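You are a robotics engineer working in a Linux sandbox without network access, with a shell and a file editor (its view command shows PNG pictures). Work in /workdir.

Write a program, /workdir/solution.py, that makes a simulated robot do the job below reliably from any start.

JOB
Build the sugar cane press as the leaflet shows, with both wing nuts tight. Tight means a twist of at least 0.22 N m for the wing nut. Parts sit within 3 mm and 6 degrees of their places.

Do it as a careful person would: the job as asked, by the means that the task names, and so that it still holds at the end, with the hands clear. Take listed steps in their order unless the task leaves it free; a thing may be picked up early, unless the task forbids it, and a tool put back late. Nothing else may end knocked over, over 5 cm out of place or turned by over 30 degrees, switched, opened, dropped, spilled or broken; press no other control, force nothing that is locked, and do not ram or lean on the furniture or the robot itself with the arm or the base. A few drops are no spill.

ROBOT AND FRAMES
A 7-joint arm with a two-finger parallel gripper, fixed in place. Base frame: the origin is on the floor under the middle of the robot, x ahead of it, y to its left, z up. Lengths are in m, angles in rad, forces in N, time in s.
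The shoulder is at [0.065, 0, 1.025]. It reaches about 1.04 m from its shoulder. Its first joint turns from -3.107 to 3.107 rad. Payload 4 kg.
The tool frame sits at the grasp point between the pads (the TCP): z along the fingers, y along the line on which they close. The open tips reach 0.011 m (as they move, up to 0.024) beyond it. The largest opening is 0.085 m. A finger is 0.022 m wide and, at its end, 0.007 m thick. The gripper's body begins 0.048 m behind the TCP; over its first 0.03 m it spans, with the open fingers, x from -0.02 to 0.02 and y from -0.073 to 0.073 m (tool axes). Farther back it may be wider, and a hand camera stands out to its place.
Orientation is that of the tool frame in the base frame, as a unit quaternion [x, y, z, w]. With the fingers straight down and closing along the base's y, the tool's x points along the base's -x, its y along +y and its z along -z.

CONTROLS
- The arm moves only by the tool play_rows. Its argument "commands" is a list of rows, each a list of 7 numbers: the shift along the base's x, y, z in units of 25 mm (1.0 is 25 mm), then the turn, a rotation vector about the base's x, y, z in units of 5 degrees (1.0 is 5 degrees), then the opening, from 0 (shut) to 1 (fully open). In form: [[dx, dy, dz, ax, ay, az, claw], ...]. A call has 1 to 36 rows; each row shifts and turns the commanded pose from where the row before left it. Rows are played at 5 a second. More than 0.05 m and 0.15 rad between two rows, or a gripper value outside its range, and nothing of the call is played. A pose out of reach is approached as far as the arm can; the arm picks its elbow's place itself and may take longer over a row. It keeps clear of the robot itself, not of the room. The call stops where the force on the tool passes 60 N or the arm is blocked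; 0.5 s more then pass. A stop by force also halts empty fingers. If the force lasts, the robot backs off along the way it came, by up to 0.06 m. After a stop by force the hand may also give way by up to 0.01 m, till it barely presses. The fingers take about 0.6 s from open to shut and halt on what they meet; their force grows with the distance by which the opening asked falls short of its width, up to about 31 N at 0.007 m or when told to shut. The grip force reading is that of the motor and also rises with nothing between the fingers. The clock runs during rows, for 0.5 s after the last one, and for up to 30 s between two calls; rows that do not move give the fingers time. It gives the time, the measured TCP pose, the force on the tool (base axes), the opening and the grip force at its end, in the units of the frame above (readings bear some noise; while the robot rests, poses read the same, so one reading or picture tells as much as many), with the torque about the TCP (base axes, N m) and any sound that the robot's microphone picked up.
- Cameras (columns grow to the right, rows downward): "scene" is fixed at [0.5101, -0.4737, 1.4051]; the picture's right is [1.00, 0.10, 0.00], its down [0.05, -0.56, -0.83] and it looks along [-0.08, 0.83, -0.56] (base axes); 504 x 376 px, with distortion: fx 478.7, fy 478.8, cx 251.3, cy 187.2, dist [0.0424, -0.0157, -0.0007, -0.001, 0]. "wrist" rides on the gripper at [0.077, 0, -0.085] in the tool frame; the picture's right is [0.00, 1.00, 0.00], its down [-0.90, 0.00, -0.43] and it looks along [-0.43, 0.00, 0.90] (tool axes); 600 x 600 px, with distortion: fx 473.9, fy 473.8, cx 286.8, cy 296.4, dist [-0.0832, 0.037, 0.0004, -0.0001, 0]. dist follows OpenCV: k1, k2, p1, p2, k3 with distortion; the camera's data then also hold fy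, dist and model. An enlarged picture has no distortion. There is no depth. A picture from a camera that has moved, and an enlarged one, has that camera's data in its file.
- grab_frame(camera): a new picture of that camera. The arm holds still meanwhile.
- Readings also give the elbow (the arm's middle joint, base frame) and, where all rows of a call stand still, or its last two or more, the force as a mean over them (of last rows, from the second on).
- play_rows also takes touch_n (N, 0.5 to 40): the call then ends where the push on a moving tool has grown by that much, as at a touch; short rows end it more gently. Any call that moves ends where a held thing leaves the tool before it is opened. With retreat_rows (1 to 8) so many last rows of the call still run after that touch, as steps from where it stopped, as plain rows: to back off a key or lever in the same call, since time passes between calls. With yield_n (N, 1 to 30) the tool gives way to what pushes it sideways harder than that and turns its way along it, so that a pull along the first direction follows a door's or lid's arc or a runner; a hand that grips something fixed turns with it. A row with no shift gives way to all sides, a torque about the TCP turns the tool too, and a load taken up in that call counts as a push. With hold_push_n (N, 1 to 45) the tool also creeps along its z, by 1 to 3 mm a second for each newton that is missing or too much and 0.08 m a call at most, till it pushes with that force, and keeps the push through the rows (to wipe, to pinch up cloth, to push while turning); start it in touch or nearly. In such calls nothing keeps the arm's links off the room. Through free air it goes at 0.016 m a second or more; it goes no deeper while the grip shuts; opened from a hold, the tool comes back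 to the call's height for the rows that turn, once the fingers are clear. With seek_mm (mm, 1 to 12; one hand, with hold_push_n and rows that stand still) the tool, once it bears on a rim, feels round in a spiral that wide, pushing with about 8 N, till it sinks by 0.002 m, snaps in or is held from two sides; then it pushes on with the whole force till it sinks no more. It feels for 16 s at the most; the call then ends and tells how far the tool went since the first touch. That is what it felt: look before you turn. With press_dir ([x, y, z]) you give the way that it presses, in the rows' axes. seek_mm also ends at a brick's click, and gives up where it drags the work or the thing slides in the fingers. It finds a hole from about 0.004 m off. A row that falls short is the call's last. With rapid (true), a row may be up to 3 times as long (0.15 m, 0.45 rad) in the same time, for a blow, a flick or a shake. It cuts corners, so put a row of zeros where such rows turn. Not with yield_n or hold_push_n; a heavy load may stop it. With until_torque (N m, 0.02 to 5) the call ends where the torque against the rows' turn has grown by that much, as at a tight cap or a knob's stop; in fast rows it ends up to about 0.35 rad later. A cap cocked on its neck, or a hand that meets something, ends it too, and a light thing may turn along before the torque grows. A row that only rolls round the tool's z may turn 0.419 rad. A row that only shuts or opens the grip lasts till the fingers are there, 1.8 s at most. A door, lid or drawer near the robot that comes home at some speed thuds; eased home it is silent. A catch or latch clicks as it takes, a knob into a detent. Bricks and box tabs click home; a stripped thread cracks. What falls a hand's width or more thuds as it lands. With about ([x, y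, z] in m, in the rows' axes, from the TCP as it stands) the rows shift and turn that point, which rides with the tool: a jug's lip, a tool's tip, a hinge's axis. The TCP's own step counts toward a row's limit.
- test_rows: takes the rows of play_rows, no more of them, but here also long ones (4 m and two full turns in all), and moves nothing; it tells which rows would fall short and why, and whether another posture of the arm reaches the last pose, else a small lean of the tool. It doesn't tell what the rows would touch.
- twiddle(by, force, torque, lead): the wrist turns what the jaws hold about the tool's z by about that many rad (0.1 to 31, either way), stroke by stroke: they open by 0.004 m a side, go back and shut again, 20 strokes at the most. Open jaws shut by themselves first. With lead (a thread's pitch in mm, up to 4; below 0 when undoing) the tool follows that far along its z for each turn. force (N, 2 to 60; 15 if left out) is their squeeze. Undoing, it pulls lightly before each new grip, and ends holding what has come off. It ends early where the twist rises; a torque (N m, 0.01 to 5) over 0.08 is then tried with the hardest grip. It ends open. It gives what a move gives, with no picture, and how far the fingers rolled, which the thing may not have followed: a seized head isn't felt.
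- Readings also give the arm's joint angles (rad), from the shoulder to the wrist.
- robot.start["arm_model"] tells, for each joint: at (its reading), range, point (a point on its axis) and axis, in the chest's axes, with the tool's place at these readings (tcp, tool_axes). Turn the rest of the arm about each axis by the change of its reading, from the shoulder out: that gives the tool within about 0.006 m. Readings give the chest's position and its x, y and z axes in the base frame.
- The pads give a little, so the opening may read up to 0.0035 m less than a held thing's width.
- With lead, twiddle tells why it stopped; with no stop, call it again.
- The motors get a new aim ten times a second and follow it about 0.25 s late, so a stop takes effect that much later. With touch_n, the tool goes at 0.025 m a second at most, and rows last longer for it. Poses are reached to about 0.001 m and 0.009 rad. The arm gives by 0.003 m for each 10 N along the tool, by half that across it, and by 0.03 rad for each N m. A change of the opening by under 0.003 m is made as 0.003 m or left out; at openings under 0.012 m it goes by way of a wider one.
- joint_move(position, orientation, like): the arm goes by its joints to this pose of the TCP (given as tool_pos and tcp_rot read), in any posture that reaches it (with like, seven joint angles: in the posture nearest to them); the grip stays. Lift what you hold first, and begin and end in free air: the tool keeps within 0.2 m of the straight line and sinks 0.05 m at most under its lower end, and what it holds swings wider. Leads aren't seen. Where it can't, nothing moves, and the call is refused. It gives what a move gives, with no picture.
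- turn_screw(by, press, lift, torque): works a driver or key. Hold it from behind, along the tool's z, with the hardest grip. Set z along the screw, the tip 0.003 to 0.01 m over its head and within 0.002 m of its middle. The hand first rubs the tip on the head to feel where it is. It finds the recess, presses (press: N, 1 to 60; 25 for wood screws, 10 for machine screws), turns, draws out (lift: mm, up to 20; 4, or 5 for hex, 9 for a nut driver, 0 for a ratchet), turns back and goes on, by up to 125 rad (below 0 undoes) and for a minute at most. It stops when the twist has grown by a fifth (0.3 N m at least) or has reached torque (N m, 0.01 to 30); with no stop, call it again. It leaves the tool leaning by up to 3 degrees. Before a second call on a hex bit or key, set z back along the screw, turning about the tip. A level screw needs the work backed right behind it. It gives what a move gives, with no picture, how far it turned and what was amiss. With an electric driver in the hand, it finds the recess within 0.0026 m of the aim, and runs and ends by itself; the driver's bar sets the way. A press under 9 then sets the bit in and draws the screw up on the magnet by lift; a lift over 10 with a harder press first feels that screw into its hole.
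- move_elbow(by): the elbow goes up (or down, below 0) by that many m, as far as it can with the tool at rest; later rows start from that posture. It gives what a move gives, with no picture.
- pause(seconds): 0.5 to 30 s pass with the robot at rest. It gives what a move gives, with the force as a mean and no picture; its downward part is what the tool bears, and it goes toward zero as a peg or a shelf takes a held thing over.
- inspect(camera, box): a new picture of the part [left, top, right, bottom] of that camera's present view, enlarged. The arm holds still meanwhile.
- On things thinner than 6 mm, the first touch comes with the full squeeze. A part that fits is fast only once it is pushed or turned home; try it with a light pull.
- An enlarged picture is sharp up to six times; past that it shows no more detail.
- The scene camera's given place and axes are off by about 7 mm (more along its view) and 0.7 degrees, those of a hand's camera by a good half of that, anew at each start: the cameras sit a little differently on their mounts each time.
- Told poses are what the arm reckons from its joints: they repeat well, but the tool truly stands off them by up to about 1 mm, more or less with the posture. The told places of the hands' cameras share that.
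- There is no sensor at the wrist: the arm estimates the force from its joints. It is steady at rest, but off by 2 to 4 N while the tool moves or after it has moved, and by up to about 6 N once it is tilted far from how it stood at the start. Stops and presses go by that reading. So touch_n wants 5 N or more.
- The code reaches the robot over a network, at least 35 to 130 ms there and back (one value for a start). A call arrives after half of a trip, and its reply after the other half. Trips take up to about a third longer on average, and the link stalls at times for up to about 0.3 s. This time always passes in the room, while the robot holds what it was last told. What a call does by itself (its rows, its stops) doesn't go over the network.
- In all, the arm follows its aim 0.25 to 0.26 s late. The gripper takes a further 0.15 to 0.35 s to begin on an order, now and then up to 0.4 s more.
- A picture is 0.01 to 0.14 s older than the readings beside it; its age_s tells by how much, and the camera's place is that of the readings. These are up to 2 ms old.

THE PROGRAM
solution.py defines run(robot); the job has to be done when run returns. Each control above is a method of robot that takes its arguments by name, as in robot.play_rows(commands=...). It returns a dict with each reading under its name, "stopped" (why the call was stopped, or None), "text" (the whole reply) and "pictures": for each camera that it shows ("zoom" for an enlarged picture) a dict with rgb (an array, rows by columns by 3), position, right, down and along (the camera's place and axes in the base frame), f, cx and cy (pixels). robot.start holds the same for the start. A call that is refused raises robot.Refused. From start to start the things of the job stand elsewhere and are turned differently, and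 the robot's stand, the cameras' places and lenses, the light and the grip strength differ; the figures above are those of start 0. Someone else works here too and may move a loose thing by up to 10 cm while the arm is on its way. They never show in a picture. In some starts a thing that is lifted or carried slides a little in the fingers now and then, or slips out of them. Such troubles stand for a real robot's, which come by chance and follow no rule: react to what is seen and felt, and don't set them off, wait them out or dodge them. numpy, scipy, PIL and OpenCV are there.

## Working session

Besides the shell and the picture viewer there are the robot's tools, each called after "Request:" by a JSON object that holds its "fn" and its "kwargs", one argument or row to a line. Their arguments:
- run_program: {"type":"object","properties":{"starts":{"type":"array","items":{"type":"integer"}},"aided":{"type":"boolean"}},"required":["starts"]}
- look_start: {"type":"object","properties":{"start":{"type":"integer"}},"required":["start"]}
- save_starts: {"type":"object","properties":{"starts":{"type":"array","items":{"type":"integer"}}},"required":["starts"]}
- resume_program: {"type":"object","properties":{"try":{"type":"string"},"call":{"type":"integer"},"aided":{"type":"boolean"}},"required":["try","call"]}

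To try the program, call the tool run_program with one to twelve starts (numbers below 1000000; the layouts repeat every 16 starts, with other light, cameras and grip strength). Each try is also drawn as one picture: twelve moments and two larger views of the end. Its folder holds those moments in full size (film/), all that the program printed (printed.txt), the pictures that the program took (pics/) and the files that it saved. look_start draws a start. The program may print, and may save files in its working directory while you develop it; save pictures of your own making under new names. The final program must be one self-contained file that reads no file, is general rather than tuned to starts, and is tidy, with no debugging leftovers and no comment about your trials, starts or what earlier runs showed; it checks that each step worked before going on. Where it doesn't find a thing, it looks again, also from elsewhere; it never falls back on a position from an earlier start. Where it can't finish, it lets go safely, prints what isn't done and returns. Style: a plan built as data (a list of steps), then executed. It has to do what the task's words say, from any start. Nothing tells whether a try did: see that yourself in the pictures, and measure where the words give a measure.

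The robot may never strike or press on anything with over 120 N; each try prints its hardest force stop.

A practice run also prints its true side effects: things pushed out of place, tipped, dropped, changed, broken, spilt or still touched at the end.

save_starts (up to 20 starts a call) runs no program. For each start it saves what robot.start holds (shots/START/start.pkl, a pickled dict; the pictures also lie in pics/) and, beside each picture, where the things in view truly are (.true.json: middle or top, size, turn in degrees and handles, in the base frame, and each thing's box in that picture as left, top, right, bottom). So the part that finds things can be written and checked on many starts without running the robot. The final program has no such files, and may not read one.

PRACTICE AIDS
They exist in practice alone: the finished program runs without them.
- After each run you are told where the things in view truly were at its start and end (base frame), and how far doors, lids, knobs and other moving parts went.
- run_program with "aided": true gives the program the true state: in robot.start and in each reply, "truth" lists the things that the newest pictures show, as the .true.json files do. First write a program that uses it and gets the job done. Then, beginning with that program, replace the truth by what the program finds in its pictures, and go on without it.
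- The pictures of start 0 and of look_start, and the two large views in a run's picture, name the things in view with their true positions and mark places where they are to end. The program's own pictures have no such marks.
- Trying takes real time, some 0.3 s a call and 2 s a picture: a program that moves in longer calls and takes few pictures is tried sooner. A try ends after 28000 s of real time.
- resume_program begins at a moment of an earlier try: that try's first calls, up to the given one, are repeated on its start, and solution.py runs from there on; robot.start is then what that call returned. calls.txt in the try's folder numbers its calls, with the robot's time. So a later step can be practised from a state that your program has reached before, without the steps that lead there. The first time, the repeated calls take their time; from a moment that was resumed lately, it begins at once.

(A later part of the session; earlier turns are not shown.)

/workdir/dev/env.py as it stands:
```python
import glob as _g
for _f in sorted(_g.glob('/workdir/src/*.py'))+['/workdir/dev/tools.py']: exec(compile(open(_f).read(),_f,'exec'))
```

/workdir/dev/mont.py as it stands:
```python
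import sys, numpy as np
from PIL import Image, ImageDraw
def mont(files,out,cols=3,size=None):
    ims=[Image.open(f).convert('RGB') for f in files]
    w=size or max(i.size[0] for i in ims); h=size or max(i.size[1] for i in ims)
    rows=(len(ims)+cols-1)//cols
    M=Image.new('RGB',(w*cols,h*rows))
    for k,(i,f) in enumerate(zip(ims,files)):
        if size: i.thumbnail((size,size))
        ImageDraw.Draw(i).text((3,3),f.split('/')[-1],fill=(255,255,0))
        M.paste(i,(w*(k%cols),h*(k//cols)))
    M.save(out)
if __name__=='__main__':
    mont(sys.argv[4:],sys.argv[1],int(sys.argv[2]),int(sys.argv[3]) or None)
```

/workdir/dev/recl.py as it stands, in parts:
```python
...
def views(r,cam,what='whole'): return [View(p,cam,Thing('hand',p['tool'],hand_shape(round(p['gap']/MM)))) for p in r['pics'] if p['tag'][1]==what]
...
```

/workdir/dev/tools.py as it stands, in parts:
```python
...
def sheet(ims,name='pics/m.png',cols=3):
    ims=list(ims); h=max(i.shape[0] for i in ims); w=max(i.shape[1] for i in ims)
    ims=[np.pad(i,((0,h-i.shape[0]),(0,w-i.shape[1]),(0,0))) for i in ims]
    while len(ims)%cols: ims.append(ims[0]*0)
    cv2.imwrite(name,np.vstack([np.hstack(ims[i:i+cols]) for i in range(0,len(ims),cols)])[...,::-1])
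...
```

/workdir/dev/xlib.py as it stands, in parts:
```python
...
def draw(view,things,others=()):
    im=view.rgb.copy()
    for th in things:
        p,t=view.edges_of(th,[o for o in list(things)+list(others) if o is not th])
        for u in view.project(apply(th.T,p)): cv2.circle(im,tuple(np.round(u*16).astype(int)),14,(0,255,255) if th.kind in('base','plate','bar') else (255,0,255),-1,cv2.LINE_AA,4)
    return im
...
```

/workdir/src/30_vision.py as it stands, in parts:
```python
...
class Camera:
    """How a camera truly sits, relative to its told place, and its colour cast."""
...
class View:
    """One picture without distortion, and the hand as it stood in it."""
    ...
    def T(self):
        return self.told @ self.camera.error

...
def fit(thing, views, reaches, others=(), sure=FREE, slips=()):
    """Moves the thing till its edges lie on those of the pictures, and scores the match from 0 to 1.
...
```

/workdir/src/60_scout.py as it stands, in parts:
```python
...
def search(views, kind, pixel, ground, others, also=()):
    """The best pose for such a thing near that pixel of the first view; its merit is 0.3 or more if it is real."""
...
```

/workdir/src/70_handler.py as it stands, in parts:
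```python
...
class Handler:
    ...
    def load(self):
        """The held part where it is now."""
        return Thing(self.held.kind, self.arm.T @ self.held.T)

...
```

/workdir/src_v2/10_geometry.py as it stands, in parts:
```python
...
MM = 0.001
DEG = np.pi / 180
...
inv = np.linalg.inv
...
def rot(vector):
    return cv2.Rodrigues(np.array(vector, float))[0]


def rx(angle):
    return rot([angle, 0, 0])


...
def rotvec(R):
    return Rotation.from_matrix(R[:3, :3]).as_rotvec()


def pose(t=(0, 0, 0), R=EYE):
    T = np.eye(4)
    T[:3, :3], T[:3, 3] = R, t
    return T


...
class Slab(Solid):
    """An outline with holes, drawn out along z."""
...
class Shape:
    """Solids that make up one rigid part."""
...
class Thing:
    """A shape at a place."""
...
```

View /workdir/pics/m.png

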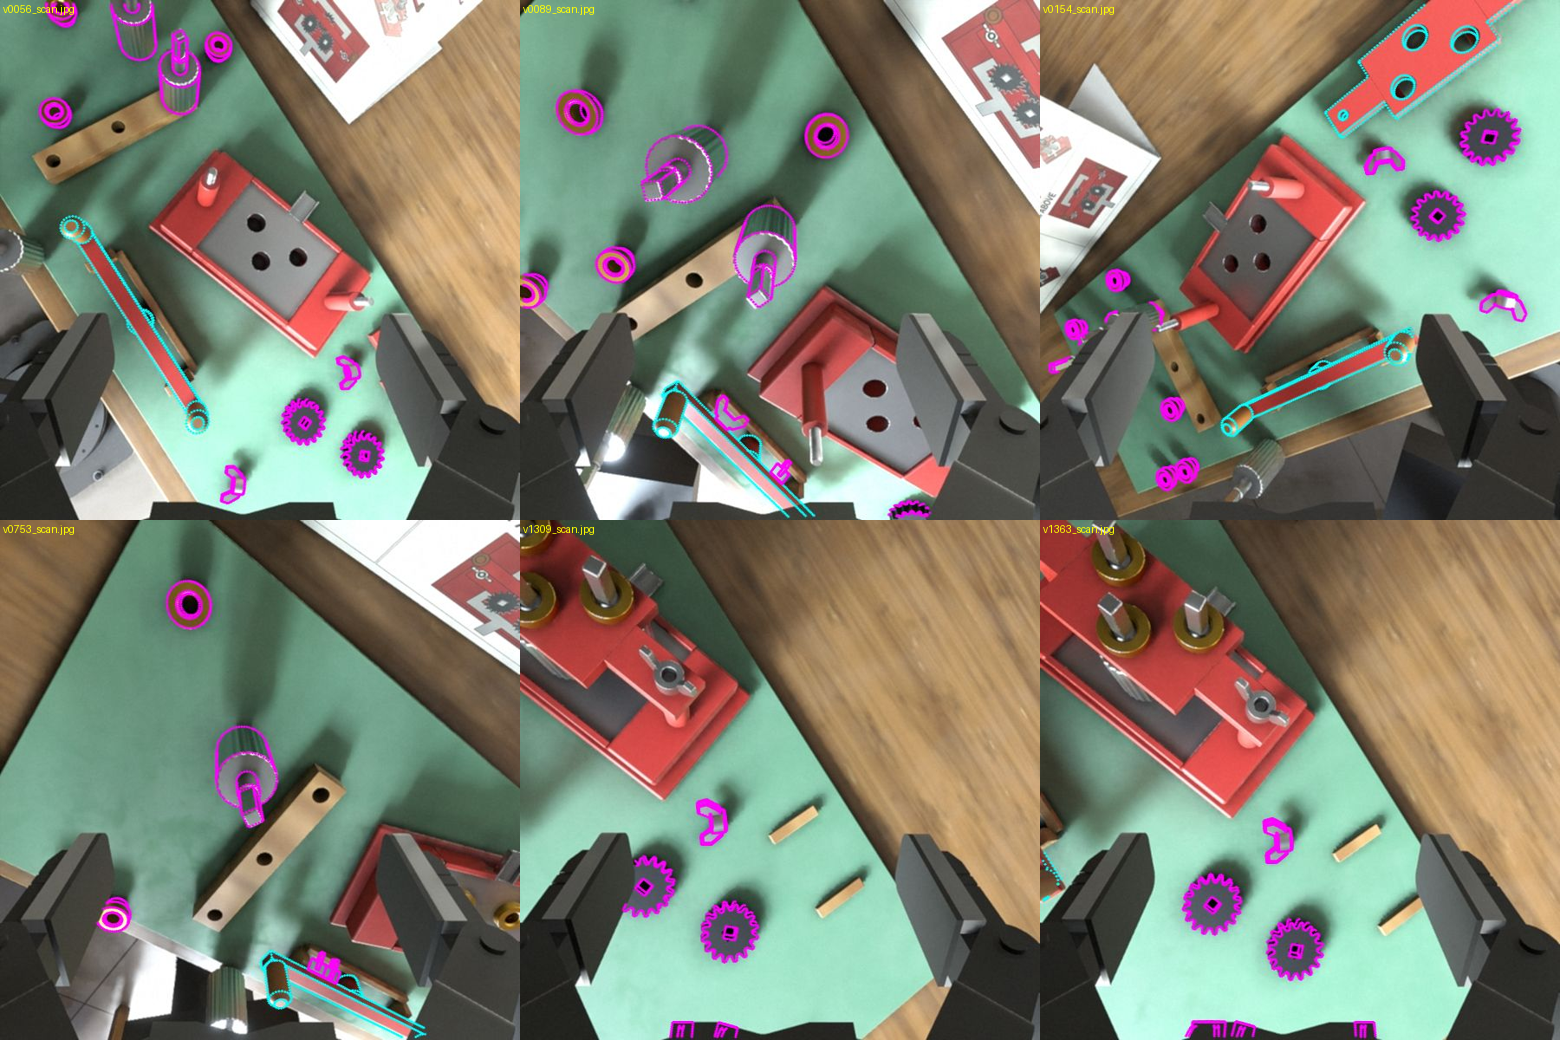

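```bash
cd /workdir && grep -nE "^To " runs/041_start43/printed.txt | cut -c1-200; grep -n -B12 -A1 "sits badly" runs/041_start43/printed.txt | cut -c1-200 | head -50; grep -n -B6 "roller is not where" runs/041_start43/printed.txt | cut -c1-200 | head -24
```

```text
38:To fit the lower left bush: the bush sits badly in the fingers.
69:To fit the lower right bush: the bush sits badly in the fingers.
143:To fit the back roller: the roller won't stand upright.
195:To fit the back roller: the roller won't stand upright.
249:To fit the back roller: the roller won't stand upright.
301:To fit the back roller: the roller won't stand upright.
355:To fit the left roller: the roller is not where it was seen.
386:To fit the left roller: the roller is not where it was seen.
416:To fit the right roller: the roller is not where it was seen.
424:To fit the right roller: the roller is not where it was seen.
432:To fit the right roller: the roller is not where it was seen.
439:To fit the right roller: the roller is not where it was seen.
447:To fit the right roller: the roller is not where it was seen.
455:To fit the right roller: the roller is not where it was seen.
462:To fit the right roller: the roller is not where it was seen.
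470:To fit the right roller: the roller is not where it was seen.
26-[195s c258]    track_base base 0.62 shift [-2.5  0.6 -0. ] turn [-0.  -0.   0.1]
27-[197s c260]    load 0.36/0.36 gap 30.1 shift [ 0.3 -0.1 -0.1] turn [ 0.5 -0.1 -0. ]
28-[197s c261]    track_base base 0.62 shift [ 0.1 -0.5  0. ] turn [-0.  -0.  -0.1]
29-[202s c264]    guarded9 free left [0.3 0.2 4.2] F [0.8 0.8 3. ]
30-[205s c268]    placed bush 0.67 fill 0.54 shown 0.40
31-[205s c268]    in place: [0.1 0.2 0. ] yaw -15.0 lean [-0.9 -0.3]
32-[205s c268] == fit the lower left bush
33-[217s c289]   study bush score 0.55 moved 2.7 tilt 1 [-267.9   12.7    0.1] yaw 44.3 lean [-0.7 -0.2]
34-[217s c289]   plan w30.0 play 6.0 lean 1 up None 0.6s
35-[219s c291]    pick bush 0.73 shift [ 0.5 -0.8  0. ] turn [-0.3 -0.   0. ]
36-[222s c293]    guarded8 free left [ 0.9  0.7 -0.2] F [-0.2  0.8  1.7]
37-[226s c297]    load 0.56/0.64 gap 30.4 shift [ 0.6  1.5 -1.8] turn [ 3.2  0.5 -0. ]
38:To fit the lower left bush: the bush sits badly in the fingers.
39-[226s c297] !! recover
--
57-[302s c400]    guarded9 free left [ 0.1 -0.5  5.1] F [0.3 0.7 1.4]
58-[305s c404]    placed bush 0.63 fill 0.61 shown 0.40
59-[305s c404]    in place: [ 0.8 -0.2  0. ] yaw 0.1 lean [-1.  -0.3]
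60-[305s c404] == fit the lower right bush
61-[308s c422]   scan -roller[-272, -160, 64]t0m0.32 +nut[-231, -171, 7]t90m0.25
62-[317s c426]   study bush score 0.71 moved 2.8 tilt 1 [-241.3  -94.     0.1] yaw 44.3 lean [-0.1  0.6]
63-[317s c426]   plan w30.0 play 6.0 lean 1 up None 0.5s
64-[320s c428]    pick bush 0.73 shift [ 1.  -0.3  0. ] turn [-1.4 -0.9  0. ]
65-[322s c430]    guarded8 free left [-0.3 -0.   0.3] F [ 1.3 -0.2  0.2]
66-[325s c434]    load 0.17/0.61 gap 30.1 shift [ 0.5  2.  -1.7] turn [ 1.8  0.  -0. ]
67-[329s c436]    load 0.47/0.47 gap 30.1 shift [ 0.3 -0.1  0.1] turn [ 0.9 -0.2 -0. ]
68-[329s c437]    track_base base 0.60 shift [ 0.3  1.  -0. ] turn [ 0.  -0.  -0.2]
69:To fit the lower right bush: the bush sits badly in the fingers.
70-[329s c437] !! recover
349-[1463s c1747]    load 0.35/0.35 gap 40.9 shift [-0.9  0.6 -0.2] turn [0.1 0.2 0.2]
350-[1466s c1749]    guarded6 free left [-0.2 -0.2  4.1] F [ 0.7 -0.8 -2. ]
351-[1470s c1752]   put [-290.    19.    20.5] yaw -95.7 lean [ 50.9 -74.2]
352-[1476s c1761]   study roller score 0.45 moved 1.1 tilt 90 [-291.2   18.8   20.4] yaw -103.8 lean [ 51.  -73.8]
353-[1476s c1761]   plan w41.0 play 6.0 lean 45 up 0 1.9s
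354-[1482s c1763]    pick roller 0.41 shift [ 4.5 -0.8 -0. ] turn [-0.2 -1.6  0.2]
355:To fit the left roller: the roller is not where it was seen.
--
380-[2028s c2044]    load 0.35/0.36 gap 40.9 shift [-0.   0.2 -0.5] turn [ 0.5 -0.8 -0.4]
381-[2032s c2046]    guarded6 free left [-0.1 -0.   4.1] F [ 1.9 -0.2 -2. ]
382-[2036s c2049]   put [-390.  -107.    20.5] yaw -55.7 lean [ 67.4 -59.7]
383-[2043s c2059]   study roller score 0.46 moved 0.7 tilt 90 [-390.5 -107.5   20.6] yaw -47.0 lean [ 67.6 -60. ]
384-[2043s c2059]   plan w41.0 play 6.0 lean 45 up 0 4.0s
385-[2052s c2061]    pick roller 0.40 shift [4.4 2.1 0. ] turn [-0.7 -1.3  0.1]
386:To fit the left roller: the roller is not where it was seen.
--
410-[3551s c2746]    placed roller 0.55 fill 0.89 shown 1.00
411-[3551s c2746]    in place: [-0.7  0.3  0. ] yaw -0.7 lean [ 0.2 -0. ]
412-[3551s c2746] == fit the right roller
413-[3561s c2759]   study roller score 0.43 moved 0.4 tilt 90 [-390.8 -107.6   20.6] yaw -48.5 lean [ 67.6 -59.8]
414-[3561s c2759]   plan w41.0 play 6.0 lean 45 up 0 3.2s
415-[3570s c2761]    pick roller 0.44 shift [4.8 2.7 0. ] turn [ 1.7 -1.3  0.1]
416:To fit the right roller: the roller is not where it was seen.
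--
```

```bash
cd /workdir && for s in 35 37 38 39 40 42 45 46 47; do echo "=== $s"; grep -E "^To |SHORT|SEEK|END" runs/041_start$s/printed.txt | cut -c1-200; done
```

```text
=== 35
To put on the left wing nut: the nut is not in the fingers.
[1082s c842] END pics 333 real 1668s
=== 37
To fit the turning bar: the fingers met something beside the bar.
To fit the turning bar: the bar is not in the fingers.
[1401s c1063] END pics 381 real 1934s
=== 38
To fit the upper left bush: the bush is not in the fingers.
To put on the left wing nut: there is no way to take the nut.
To put on the left wing nut: what looked like a nut is none.
[739s c615]    SHORT [-0.3  1.7 -1.4] [-0.   0.4 -0.2  1.6  0.1  1.1 -0.2]
To put on the right wing nut: what looked like a nut is none.
To fit the turning bar: the bar is not in the fingers.
[1336s c1006] END pics 394 real 1875s
=== 39
To fit the left roller: the roller is not in the fingers.
To fit the upper left bush: the bush is not in the fingers.
[785s c757]    SEEK [  0.3   0.6 -12.1]
To fit the upper right bush: the bush is not in the fingers.
To fit the upper right bush: the bush is not in the fingers.
To put on the right wing nut: the nut is not in the fingers.
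To fit the back gear: the gear is not in the fingers.
[1750s c1556]    SHORT [-1.6  1.7 -0.3] [-0.3  0.6 -0.8  1.5  0.4  1.3  0.6]
[1798s c1594]    SEEK [ -0.6  -2.3 -15.8]
[1808s c1602] END pics 832 real 2575s
=== 40
To fit the right roller: no roller is in sight.
To put on the left wing nut: the nut is not in the fingers.
To put on the left wing nut: the nut is not in the fingers.
To put on the right wing nut: the nut is not in the fingers.
[1344s c1003] END pics 388 real 1838s
=== 42
[382s c358]    SHORT [ 1.4 -1.2  1.2] [-0.1  1.   0.3  1.1 -0.2  1.1 -1.2]
To fit the upper back bush: the bush is not where it was seen.
[909s c744]    SHORT [-1.2  0.6 -1.6] [-0.1  1.2 -1.4  1.2  1.1  1.6  1.1]
[1264s c987] END pics 381 real 1905s
=== 45
[330s c302]    SEEK [-3.2 -0.2 -2.1]
[349s c304]    SEEK [-0.1 -3.1 -1.2]
[350s c305]    SHORT [-1.5 -0.5 -3.1] [ 0.5  0.5  0.5  1.7 -0.4  0.8  0.4]
To put on the right wing nut: the nut is not where it was seen.
[1090s c842]    SHORT [-0.7  1.8 -0.3] [-0.2  0.5 -0.6  1.5  0.3  1.2  0.7]
[1177s c916] END pics 367 real 1837s
=== 46
To fit the upper left bush: the bush is not where it was seen.
[589s c508]    SHORT [-1.  -2.2 -0.4] [-1.8  0.9 -0.2  2.1 -1.4  0.8 -1.7]
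To fit the turning bar: no bar is in sight.
[1175s c886] END pics 311 real 1611s
=== 47
[262s c260]    SHORT [  1.   -1.5 122.3] [1.9 1.1 0.4 0.6 0.1 2.  0.8]
[335s c333]    SHORT [-1.6 -0.1 -1.7] [ 0.5  0.9  0.2  1.2 -0.2  1.  -1.1]
To fit the top plate: the fingers met something beside the plate.
To fit the upper right bush: what looked like a bush is none.
[1147s c966] END pics 425 real 1789s
```

```bash
cd /workdir && sed -n '33,46p;62,76p;325,385p' runs/041_start43/printed.txt | cut -c1-210; python3 dev/mont.py pics/m.png 3 520 runs/041_start43/v0297_load.jpg runs/041_start43/v0434_load.jpg runs/041_start43/v1763_pick.jpg runs/041_start43/v2761_pick.jpg runs/041_start43/v2759_study.jpg runs/041_start43/v0291_pick.jpg
```

```text
[217s c289]   study bush score 0.55 moved 2.7 tilt 1 [-267.9   12.7    0.1] yaw 44.3 lean [-0.7 -0.2]
[217s c289]   plan w30.0 play 6.0 lean 1 up None 0.6s
[219s c291]    pick bush 0.73 shift [ 0.5 -0.8  0. ] turn [-0.3 -0.   0. ]
[222s c293]    guarded8 free left [ 0.9  0.7 -0.2] F [-0.2  0.8  1.7]
[226s c297]    load 0.56/0.64 gap 30.4 shift [ 0.6  1.5 -1.8] turn [ 3.2  0.5 -0. ]
To fit the lower left bush: the bush sits badly in the fingers.
[226s c297] !! recover
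[226s c298]    load 0.66/0.66 gap 30.4 shift [ 0.1  0.1 -0.2] turn [ 0.7 -0.4 -0. ]
[228s c300]    load 0.65/0.65 gap 30.4 shift [-0.   0.3  0. ] turn [0.1 0.1 0. ]
[232s c302]    guarded6 free left [-0.3 -0.5  4.4] F [-0.2  0.3  1.5]
[235s c305]   put [-270.   37.    0.] yaw 44.3 lean [-0.  0.]
[238s c308]    placed bush 0.08 fill 0.00 shown 0.42
[238s c308]    in place: None
[247s c321]   scan -bush[-239, -93, 10]t1m0.60 +bush[-244, -95, 10]t1m0.67
[317s c426]   study bush score 0.71 moved 2.8 tilt 1 [-241.3  -94.     0.1] yaw 44.3 lean [-0.1  0.6]
[317s c426]   plan w30.0 play 6.0 lean 1 up None 0.5s
[320s c428]    pick bush 0.73 shift [ 1.  -0.3  0. ] turn [-1.4 -0.9  0. ]
[322s c430]    guarded8 free left [-0.3 -0.   0.3] F [ 1.3 -0.2  0.2]
[325s c434]    load 0.17/0.61 gap 30.1 shift [ 0.5  2.  -1.7] turn [ 1.8  0.  -0. ]
[329s c436]    load 0.47/0.47 gap 30.1 shift [ 0.3 -0.1  0.1] turn [ 0.9 -0.2 -0. ]
[329s c437]    track_base base 0.60 shift [ 0.3  1.  -0. ] turn [ 0.  -0.  -0.2]
To fit the lower right bush: the bush sits badly in the fingers.
[329s c437] !! recover
[329s c438]    load 0.48/0.48 gap 30.1 shift [-0.  -0.3 -0.1] turn [ 0.2 -0.1 -0. ]
[333s c440]    load 0.49/0.49 gap 30.1 shift [-0.  -0.2  0.2] turn [0.1 0.4 0. ]
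[336s c442]    guarded6 free left [-0.2 -0.3  4.3] F [ 0.5 -1.7  1.2]
[340s c445]   put [190.  37.  -0.] yaw 4.3 lean [-0.  0.]
[342s c448]    placed bush 0.09 fill 0.00 shown 0.42
[342s c448]    in place: None
[1386s c1675]    pick roller 0.56 shift [ 0.6 -0.2  0. ] turn [ 0.4 -0.  -1.8]
[1389s c1677]    guarded8 free left [ 0.1  0.2 -0.4] F [-0.2 -0.3  0.6]
[1392s c1681]    load 0.27/0.32 gap 9.1 shift [ 1.1  1.6 -3. ] turn [ 0.4 -0.3  0.9]
[1395s c1683]    load 0.34/0.34 gap 9.1 shift [-0.1  0.3 -0.3] turn [-0.1 -0.2  0. ]
[1398s c1685]    guarded6 free left [-0.4  0.6  6.2] F [ 1.3 -0.9 -3. ]
[1402s c1688]   put [-270.  -71.    0.] yaw 44.3 lean [-0.  0.]
[1410s c1705]   study roller score 0.50 moved 0.2 tilt 0 [-270.  -71.    0.] yaw 46.8 lean [0.1 0.2]
[1410s c1705]   plan w9.6 play 6.0 lean 0 up None 0.3s
[1412s c1707]    pick roller 0.53 shift [0.4 0.  0. ] turn [0.3 0.2 0. ]
[1415s c1709]    guarded8 free left [-0.6  0.1  0.4] F [1.7 0.7 0.5]
[1418s c1713]    load 0.23/0.37 gap 9.1 shift [ 0.8  1.8 -3.1] turn [ 0.4 -0.5  0.5]
[1422s c1715]    load 0.30/0.29 gap 9.1 shift [0.7 0.3 0.1] turn [-0.5  0.3  0.1]
[1422s c1716]    track_base base 0.57 shift [-0.5 -1.2 -0. ] turn [-0.   0.  -0.1]
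[1423s c1718]    load 0.31/0.33 gap 9.1 shift [ 0.1 -0.4 -0.2] turn [0.2 0.  0.2]
[1423s c1719]    track_base base 0.62 shift [-0.4 -0.4  0. ] turn [ 0.  -0.   0.1]
[1429s c1721]    guarded9 free left [0.8 0.1 5.9] F [ 0.4 -0.2 -2.2]
[1433s c1725]    placed roller 0.54 fill 0.93 shown 1.00
[1433s c1725]    in place: [ 0.7 -0.8  0. ] yaw 1.4 lean [ 0.3 -0.1]
[1433s c1725] == fit the left roller
[1441s c1737]   study roller score 0.51 moved 0.8 tilt 90 [-171.8   99.4   20.4] yaw 112.8 lean [-79.9  40.9]
[1441s c1737]   plan w41.0 play 6.0 lean 0 up 90 3.5s
[1448s c1739]    pick roller 0.44 shift [-1.2 -1.3 -0. ] turn [-1.4  1.   0.2]
[1450s c1741]    guarded8 free left [-0.1  0.4  0.6] F [ 2.4 -0.8  0.1]
[1454s c1745]    load 0.38/0.39 gap 40.9 shift [-0.3  0.6 -0.1] turn [-0.4 -1.3  0.2]
[1463s c1747]    load 0.35/0.35 gap 40.9 shift [-0.9  0.6 -0.2] turn [0.1 0.2 0.2]
[1466s c1749]    guarded6 free left [-0.2 -0.2  4.1] F [ 0.7 -0.8 -2. ]
[1470s c1752]   put [-290.    19.    20.5] yaw -95.7 lean [ 50.9 -74.2]
[1476s c1761]   study roller score 0.45 moved 1.1 tilt 90 [-291.2   18.8   20.4] yaw -103.8 lean [ 51.  -73.8]
[1476s c1761]   plan w41.0 play 6.0 lean 45 up 0 1.9s
[1482s c1763]    pick roller 0.41 shift [ 4.5 -0.8 -0. ] turn [-0.2 -1.6  0.2]
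To fit the left roller: the roller is not where it was seen.
[1482s c1763] !! recover
[1492s c1771]    in place: None
[1539s c1824]   study nut score 0.65 moved 2.9 tilt 91 [ 158.5 -144.4    8.6] yaw -5.8 lean [ 82.  -39.4]
[1552s c1834]   study nut score 0.60 moved 2.8 tilt 91 [ 158.5 -144.5    8.7] yaw -5.8 lean [ 82.3 -39.7]
[1555s c1861]   scan +nut[154, -154, 8]t91m0.32 +nut[154, -154, 8]t91m0.32 +nut[154, -154, 8]t91m0.31 +nut[154, -154, 8]t91m0.32 +nut[154, -154, 8]t91m0.31 +nut[154, -154, 8]t91m0.32 +nut[154, -154, 8]t91m0.32 
[1592s c1865]   study nut score 0.55 moved 2.8 tilt 91 [ 158.3 -144.3    8.8] yaw -4.7 lean [ 81.7 -40.5]
[1611s c1873]   study nut score 0.62 moved 2.7 tilt 91 [ 158.4 -144.6    8.6] yaw -5.5 lean [ 81.8 -39.7]
[1632s c1885]   study nut score 0.63 moved 2.7 tilt 91 [ 158.3 -144.5    8.6] yaw -6.1 lean [ 81.9 -39.5]
[1653s c1896]   study nut score 0.64 moved 2.9 tilt 91 [ 158.4 -144.4    8.7] yaw -5.9 lean [ 82.3 -39.4]
[1671s c1904]   study nut score 0.63 moved 2.8 tilt 91 [ 158.3 -144.5    8.7] yaw -6.3 lean [ 82.5 -39.1]
[1692s c1915]   study nut score 0.62 moved 2.9 tilt 91 [ 158.5 -144.4    8.6] yaw -5.7 lean [ 81.6 -39.5]
[1696s c1942]   scan +nut[154, -154, 8]t91m0.32 +nut[154, -154, 8]t91m0.32 +nut[154, -154, 8]t91m0.31 +nut[154, -154, 8]t91m0.31 +nut[154, -154, 8]t91m0.31 +nut[154, -154, 8]t91m0.32 +nut[154, -154, 8]t91m0.31 
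[1746s c1946]   study nut score 0.61 moved 2.6 tilt 91 [ 158.1 -144.5    8.7] yaw -6.5 lean [ 82.  -39.5]
[1749s c1972]   scan +nut[154, -154, 8]t91m0.31 +nut[154, -154, 8]t91m0.36 +nut[154, -154, 8]t91m0.36 +nut[154, -154, 8]t90m0.36 +nut[154, -154, 8]t91m0.31 +nut[154, -154, 8]t91m0.36 +nut[154, -154, 8]t91m0.31 
[1811s c1976]   study nut score 0.61 moved 2.9 tilt 91 [ 158.3 -144.3    8.7] yaw -6.1 lean [ 82.2 -39.7]
[1845s c1983]   study nut score 0.64 moved 2.7 tilt 91 [ 158.2 -144.5    8.6] yaw -6.9 lean [ 82.1 -39.3]
[1881s c1993]   study nut score 0.55 moved 2.9 tilt 91 [ 158.4 -144.4    8.8] yaw -4.4 lean [ 81.8 -40.1]
[1954s c2022]   scan +nut[281, 19, 14]t44m0.22
[1988s c2026] survey {'bush': 3, 'roller': 2, 'plate': 1, 'bar': 1, 'gear': 3, 'nut': 110}
[2001s c2034]   study roller score 0.49 moved 1.6 tilt 90 [-462.9 -156.9    8.6] yaw -103.9 lean [  0.4 -90.1]
[2001s c2034]   plan w41.0 play 6.0 lean 0 up 90 6.8s
[2012s c2036]    pick roller 0.44 shift [ 2.5 -1.  -0. ] turn [-3.5  2.5 -0.3]
[2015s c2038]    guarded8 free left [-0.1 -0.2  0.2] F [ 1.9 -0.4 -0.9]
[2019s c2042]    load 0.29/0.34 gap 40.9 shift [-0.1  1.4  0.6] turn [ 4.6 -0.2  1. ]
[2028s c2044]    load 0.35/0.36 gap 40.9 shift [-0.   0.2 -0.5] turn [ 0.5 -0.8 -0.4]
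[2032s c2046]    guarded6 free left [-0.1 -0.   4.1] F [ 1.9 -0.2 -2. ]
[2036s c2049]   put [-390.  -107.    20.5] yaw -55.7 lean [ 67.4 -59.7]
[2043s c2059]   study roller score 0.46 moved 0.7 tilt 90 [-390.5 -107.5   20.6] yaw -47.0 lean [ 67.6 -60. ]
[2043s c2059]   plan w41.0 play 6.0 lean 45 up 0 4.0s
[2052s c2061]    pick roller 0.40 shift [4.4 2.1 0. ] turn [-0.7 -1.3  0.1]
```

View /workdir/pics/m.png

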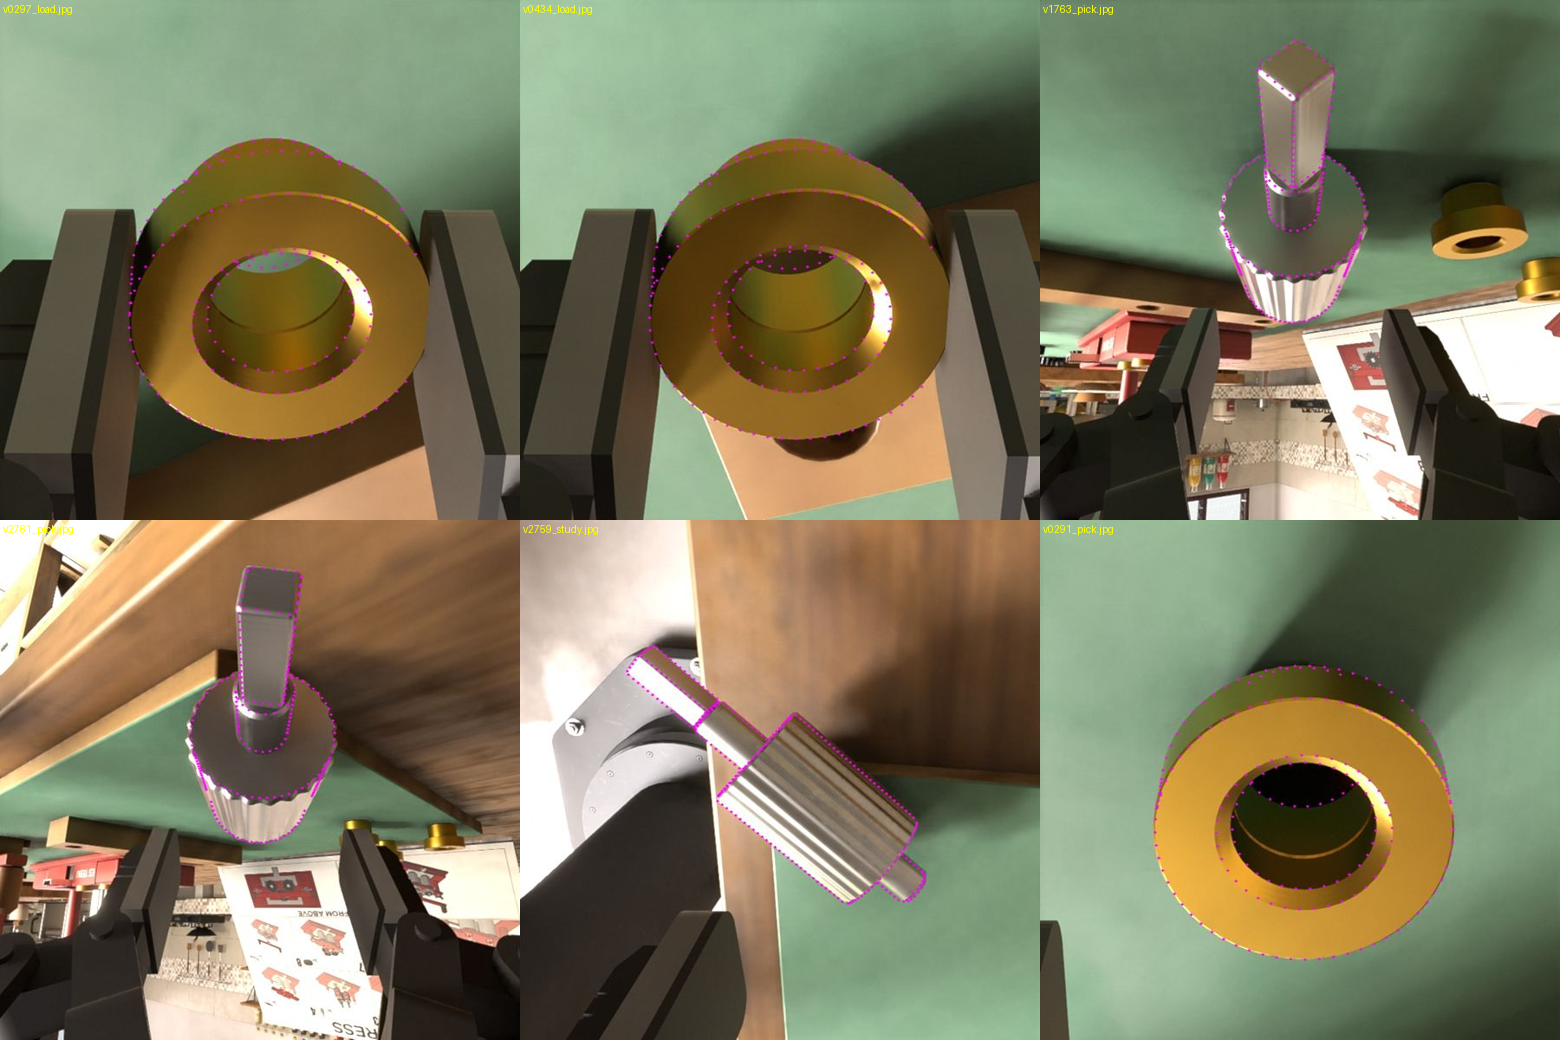

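```bash
cd /workdir && cat dev/recl.py; cat runs/041_start43/pics/004_zoom.json; ls runs/041_start43/pics | head -30 | tr '\n' ' '; head -12 runs/041_start43/calls.txt | cut -c1-200; python3 - <<'E'
import cv2,numpy as np
ims=[cv2.imread(f'/workdir/runs/041_start{s}/pics/004_zoom.png') for s in (43,44)]
print(ims[0].shape)
out=np.vstack([cv2.resize(np.clip(i[330:600].astype(float)*1.8,0,255).astype(np.uint8),None,fx=2.6,fy=2.6,interpolation=cv2.INTER_CUBIC) for i in ims])
cv2.imwrite('/workdir/pics/m.png',out)
E
```

```text
exec(open('dev/env.py').read())
KINDS={'red press base':'base','brass bush':'bush','fluted roller':'roller','iron gear':'gear','red top plate':'plate','turning bar':'bar','wing nut':'nut'}
def recs(): return {int(f.split('start')[1].split('/')[0]):f for f in sorted(glob.glob('runs/*/rec.pkl'))}
def load(i):
    r=pickle.load(open(recs()[i],'rb'))
    for p in r['pics']: p['rgb']=cv2.imdecode(p['rgb'],1)
    return r
def truth(r):
    out=[]
    for t in r['truth'].values():
        if t['name'] in KINDS: out.append(dict(t,kind=KINDS[t['name']],c=np.array(t['centre'])))
    return out
def views(r,cam,what='whole'): return [View(p,cam,Thing('hand',p['tool'],hand_shape(round(p['gap']/MM)))) for p in r['pics'] if p['tag'][1]==what]
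def crop(r,n,cam,point,radius,size=600):
    "emulates an enlarged picture from station n"
    ps=[p for p in r['pics'] if p['tag'][0]==n]; W=View(ps[0],cam,Thing('hand',ps[0]['tool'],hand_shape(round(ps[0]['gap']/MM))))
    if point is None: return W
    half=np.clip(radius/W.pixel_size(point),50,300); mid=np.clip(W.project(point),half,600-half); s=size/2/half
    f=W.f*s; c=(W.centre-mid+half)*s; out=np.zeros((size,size,3),np.uint8)
    tiles=sorted(ps[1:],key=lambda p:-norm(View(p,cam).project(point)-300))
    for p in [ps[0]]+tiles:
        v=View(p,cam); H=np.array([[f,0,c[0]],[0,f,c[1]],[0,0,1]])@W.told[:3,:3].T@v.told[:3,:3]@inv([[v.f,0,v.centre[0]],[0,v.f,v.centre[1]],[0,0,1]])
        m=cv2.warpPerspective(np.pad(np.ones((592,592),np.uint8),4),H,(size,size),flags=cv2.INTER_NEAREST)>0
        if p is ps[0]: m[:]=True
        out[m]=cv2.warpPerspective(v.rgb,H,(size,size),flags=cv2.INTER_CUBIC)[m]
    return View(dict(ps[0],rgb=out,f=f,cx=c[0],cy=c[1]),cam,W.hand)
{"position": [0.0811, 0.5308, 1.2112], "right": [-0.0415, 0.99, 0.1354], "down": [0.9891, 0.0215, 0.1456], "along": [0.1412, 0.14, -0.9801], "f": 452.3, "cx": 286.4, "cy": 296.6, "age_s": 0.038}000_scene.json 000_scene.png 000_wrist.json 000_wrist.png 004_zoom.json 004_zoom.png 005_zoom.json 005_zoom.png 007_zoom.json 007_zoom.png 010_zoom.json 010_zoom.png 014_zoom.json 014_zoom.png 016_zoom.json 016_zoom.png 019_zoom.json 019_zoom.png 022_zoom.json 022_zoom.png 025_zoom.json 025_zoom.png 027_zoom.json 027_zoom.png 028_zoom.json 028_zoom.png 029_zoom.json 029_zoom.png 030_zoom.json 030_zoom.png 1 3.9 s joint_move
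2 8.7 s joint_move
3 8.7 s inspect
4 8.8 s inspect
5 12.8 s joint_move
6 12.8 s inspect
7 16.3 s play_rows
8 16.3 s inspect
9 19.7 s play_rows
10 22.1 s play_rows
11 22.1 s inspect
12 25.1 s play_rows
(600, 600, 3)
```

View /workdir/pics/m.png

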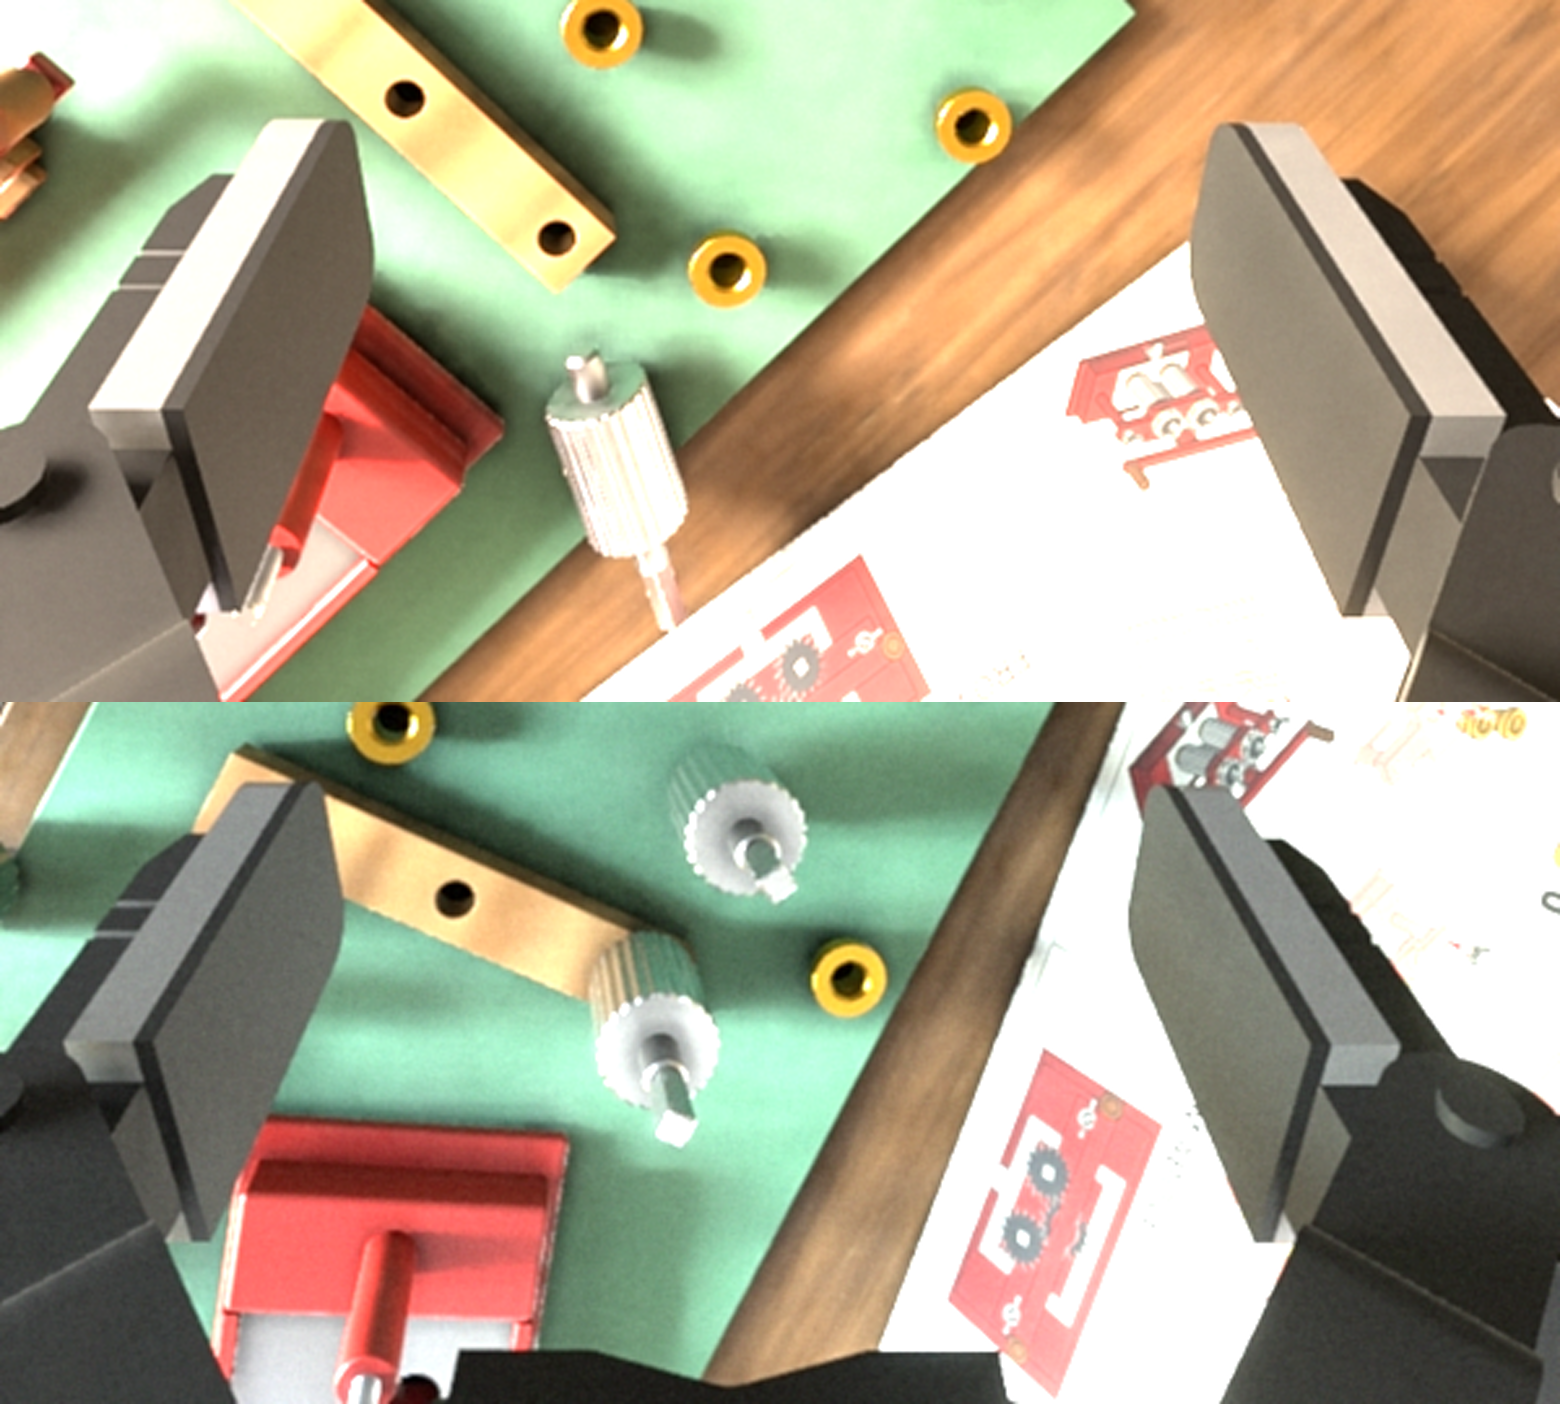

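```bash
cd /workdir && cat > dev/f1.py <<'E'
exec(open('dev/env.py').read())
import re
def runviews(d,n=(4,6,8)):
    vs=pickle.load(open(d+'/views.pkl','rb')); c,f,ce,told,T,gap=vs[0]; mount=inv(T)@told
    m=re.search(r'cam \[(.*?)\] \[(.*?)\]',open(d+'/printed.txt').read()); err=pose(np.array(m[1].split(),float)*MM,rot(np.array(m[2].split(),float)/10*DEG))
    out=[]
    for f in sorted(glob.glob(d+'/pics/0[0-4]?_zoom.json')):
        j=json.load(open(f))
        if j['f']<520 and len(out)<6:
            out.append(dict(rgb=cv2.imread(f[:-4]+'png')[...,::-1].copy(),f=j['f'],cx=j['cx'],cy=j['cy'],position=mount[:3,3],right=mount[:3,0],down=mount[:3,1],along=mount[:3,2]))
    return out,err,gap,mount
def tips(p):
    w,z0,z1,r,g,t1,t2=p
    a=np.arange(0,91,30)*DEG
    half=np.r_[[[w,z0]],np.c_[w-r+r*np.cos(a),z1-r+r*np.sin(a)]]
    o=np.r_[half,half[::-1]*[-1,1]]
    return o
def fingers(p):
    w,z0,z1,r,g,t1,t2=p; o=tips(p)
    return Shape([Slab(o,*sorted((s*a,s*b)),frame=pose(R=rx(np.pi/2))) for s in(1,-1) for a,b in((g,g+t1),(g+t1,g+t2))],1.0)
P0=[11,-26.5,11,4,42.6,1.3,7.3]
dirs=[d for d in sorted(glob.glob('runs/037*')+glob.glob('runs/041*')) if glob.glob(d+'/views.pkl')]
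if __name__=='__main__':
    sh=fingers(P0); ims=[]
    for d in dirs:
        ps,err,gap,mount=runviews(d); cam=Camera(); V=[View(p,cam) for p in ps]
        th=fit(Thing('f',pose(),sh),V,(8,4,2,1,0.6),sure=(.02,.02,.02,.01,.01,.01))
        # the same seen with the calibrated camera
        T2=mount@err@inv(mount)@th.T
        print(d[-2:],len(V),f'{gap*1000:.1f} {th.score:.2f}',np.round(th.T[:3,3]*1000,1),np.round(rotvec(th.T)/DEG,2),'|',np.round(T2[:3,3]*1000,1),np.round(rotvec(T2)/DEG,2),np.round(mount[:3,3]*1000,1))
        ims.append(draw(V[0],[th],2)[660:])
    sheet([ims[i] for i in(0,5,11)],cols=1)
E
export OMP_NUM_THREADS=1 OPENBLAS_NUM_THREADS=1; python3 dev/f1.py
```

```text
32 6 85.0 0.58 [ 1.1  0.  -1.1] [-0.05  0.18 -0.21] | [ 1.   0.3 -1.2] [ 0.02 -0.02 -0.06] [ 77.5   0.1 -85.6]
33 6 85.1 0.59 [ 1.8  0.5 -5.3] [-0.34  0.05 -0.18] | [-0.  -0.3  0.2] [-0.07 -0.18 -0.13] [ 76.8  -0.3 -85.5]
34 6 85.1 0.61 [ 5.4 -1.7 -4.8] [ 0.23  0.13 -0.47] | [ 0.3  0.  -0.3] [ 0.2  -0.05 -0.05] [ 76.7  -0.7 -84.9]
36 6 85.3 0.59 [-0.3  4.9 -4.5] [-0.01 -0.46 -0.02] | [ 1.7  0.6 -1. ] [-0.01 -0.31  0.  ] [ 77.6   0.8 -85.3]
35 6 85.1 0.60 [ 2.4 -3.6 -7.8] [-0.13  0.15 -0.07] | [-0.2  0.8 -3.3] [-0.1  -0.07  0.1 ] [ 76.3   0.4 -86. ]
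37 6 85.3 0.59 [-1.7 -0.5 -4.1] [-0.06  0.31  0.27] | [-1.1 -0.4 -1.1] [-0.06  0.11  0.19] [ 75.5   0.3 -85.7]
38 6 85.2 0.58 [ 0.9 -0.3 -3.5] [-0.24 -0.2   0.12] | [ 1.2  0.2 -0.6] [-0.04 -0.2   0.02] [ 77.6  -0.  -84.9]
39 6 85.1 0.61 [-1.8  1.9 -5.2] [-0.   0.1 -0.3] | [ 0.8  0.1 -1.1] [-0.08 -0.07 -0.09] [ 77.3  -0.1 -85.1]
40 6 85.2 0.58 [ 3.5  0.8 -4.8] [-0.05 -0.43  0.06] | [ 1.4  0.1 -2.1] [-0.03 -0.38  0.04] [ 77.2  -0.5 -85.5]
41 6 85.1 0.60 [ 4.3 -1.4 -2.6] [-0.13 -0.21 -0.15] | [ 1.5 -0.  -1.2] [-0.1 -0.2  0. ] [ 77.7   0.3 -85. ]
42 6 85.1 0.58 [-3.9  0.1  6. ] [ 0.24 -0.09 -0.2 ] | [ 0.5 -0.4 -1.5] [ 0.09 -0.05  0.03] [ 76.9  -0.5 -85.7]
43 6 85.1 0.60 [-0.3  4.1 -0.7] [-0.38  0.04  0.01] | [-0.6  1.8 -0.2] [-0.06  0.07  0.23] [ 76.7   0.6 -85.8]
44 6 85.3 0.60 [ 0.5 -1.4  5.1] [0.01 0.14 0.18] | [ 0.1 -0.3 -2.1] [-0.02 -0.   -0.02] [ 76.7  -0.5 -85.9]
45 6 85.1 0.60 [ 3.7  1.6 -6.3] [-0.14  0.06  0.  ] | [-0.1  0.5 -2.1] [ 0.04 -0.12 -0.03] [ 76.6  -0.1 -85.3]
46 6 85.1 0.61 [ 2.2  3.3 -7.1] [ 0.01 -0.37  0.11] | [ 1.   1.1 -0.9] [-0.02 -0.3   0.11] [ 77.6   0.5 -85.2]
47 6 85.3 0.60 [ 0.5 -3.3  3.7] [-0.08  0.09  0.35] | [-0.3  0.6 -2.1] [-0.09 -0.08  0.32] [ 76.8   0.5 -85.4]
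```

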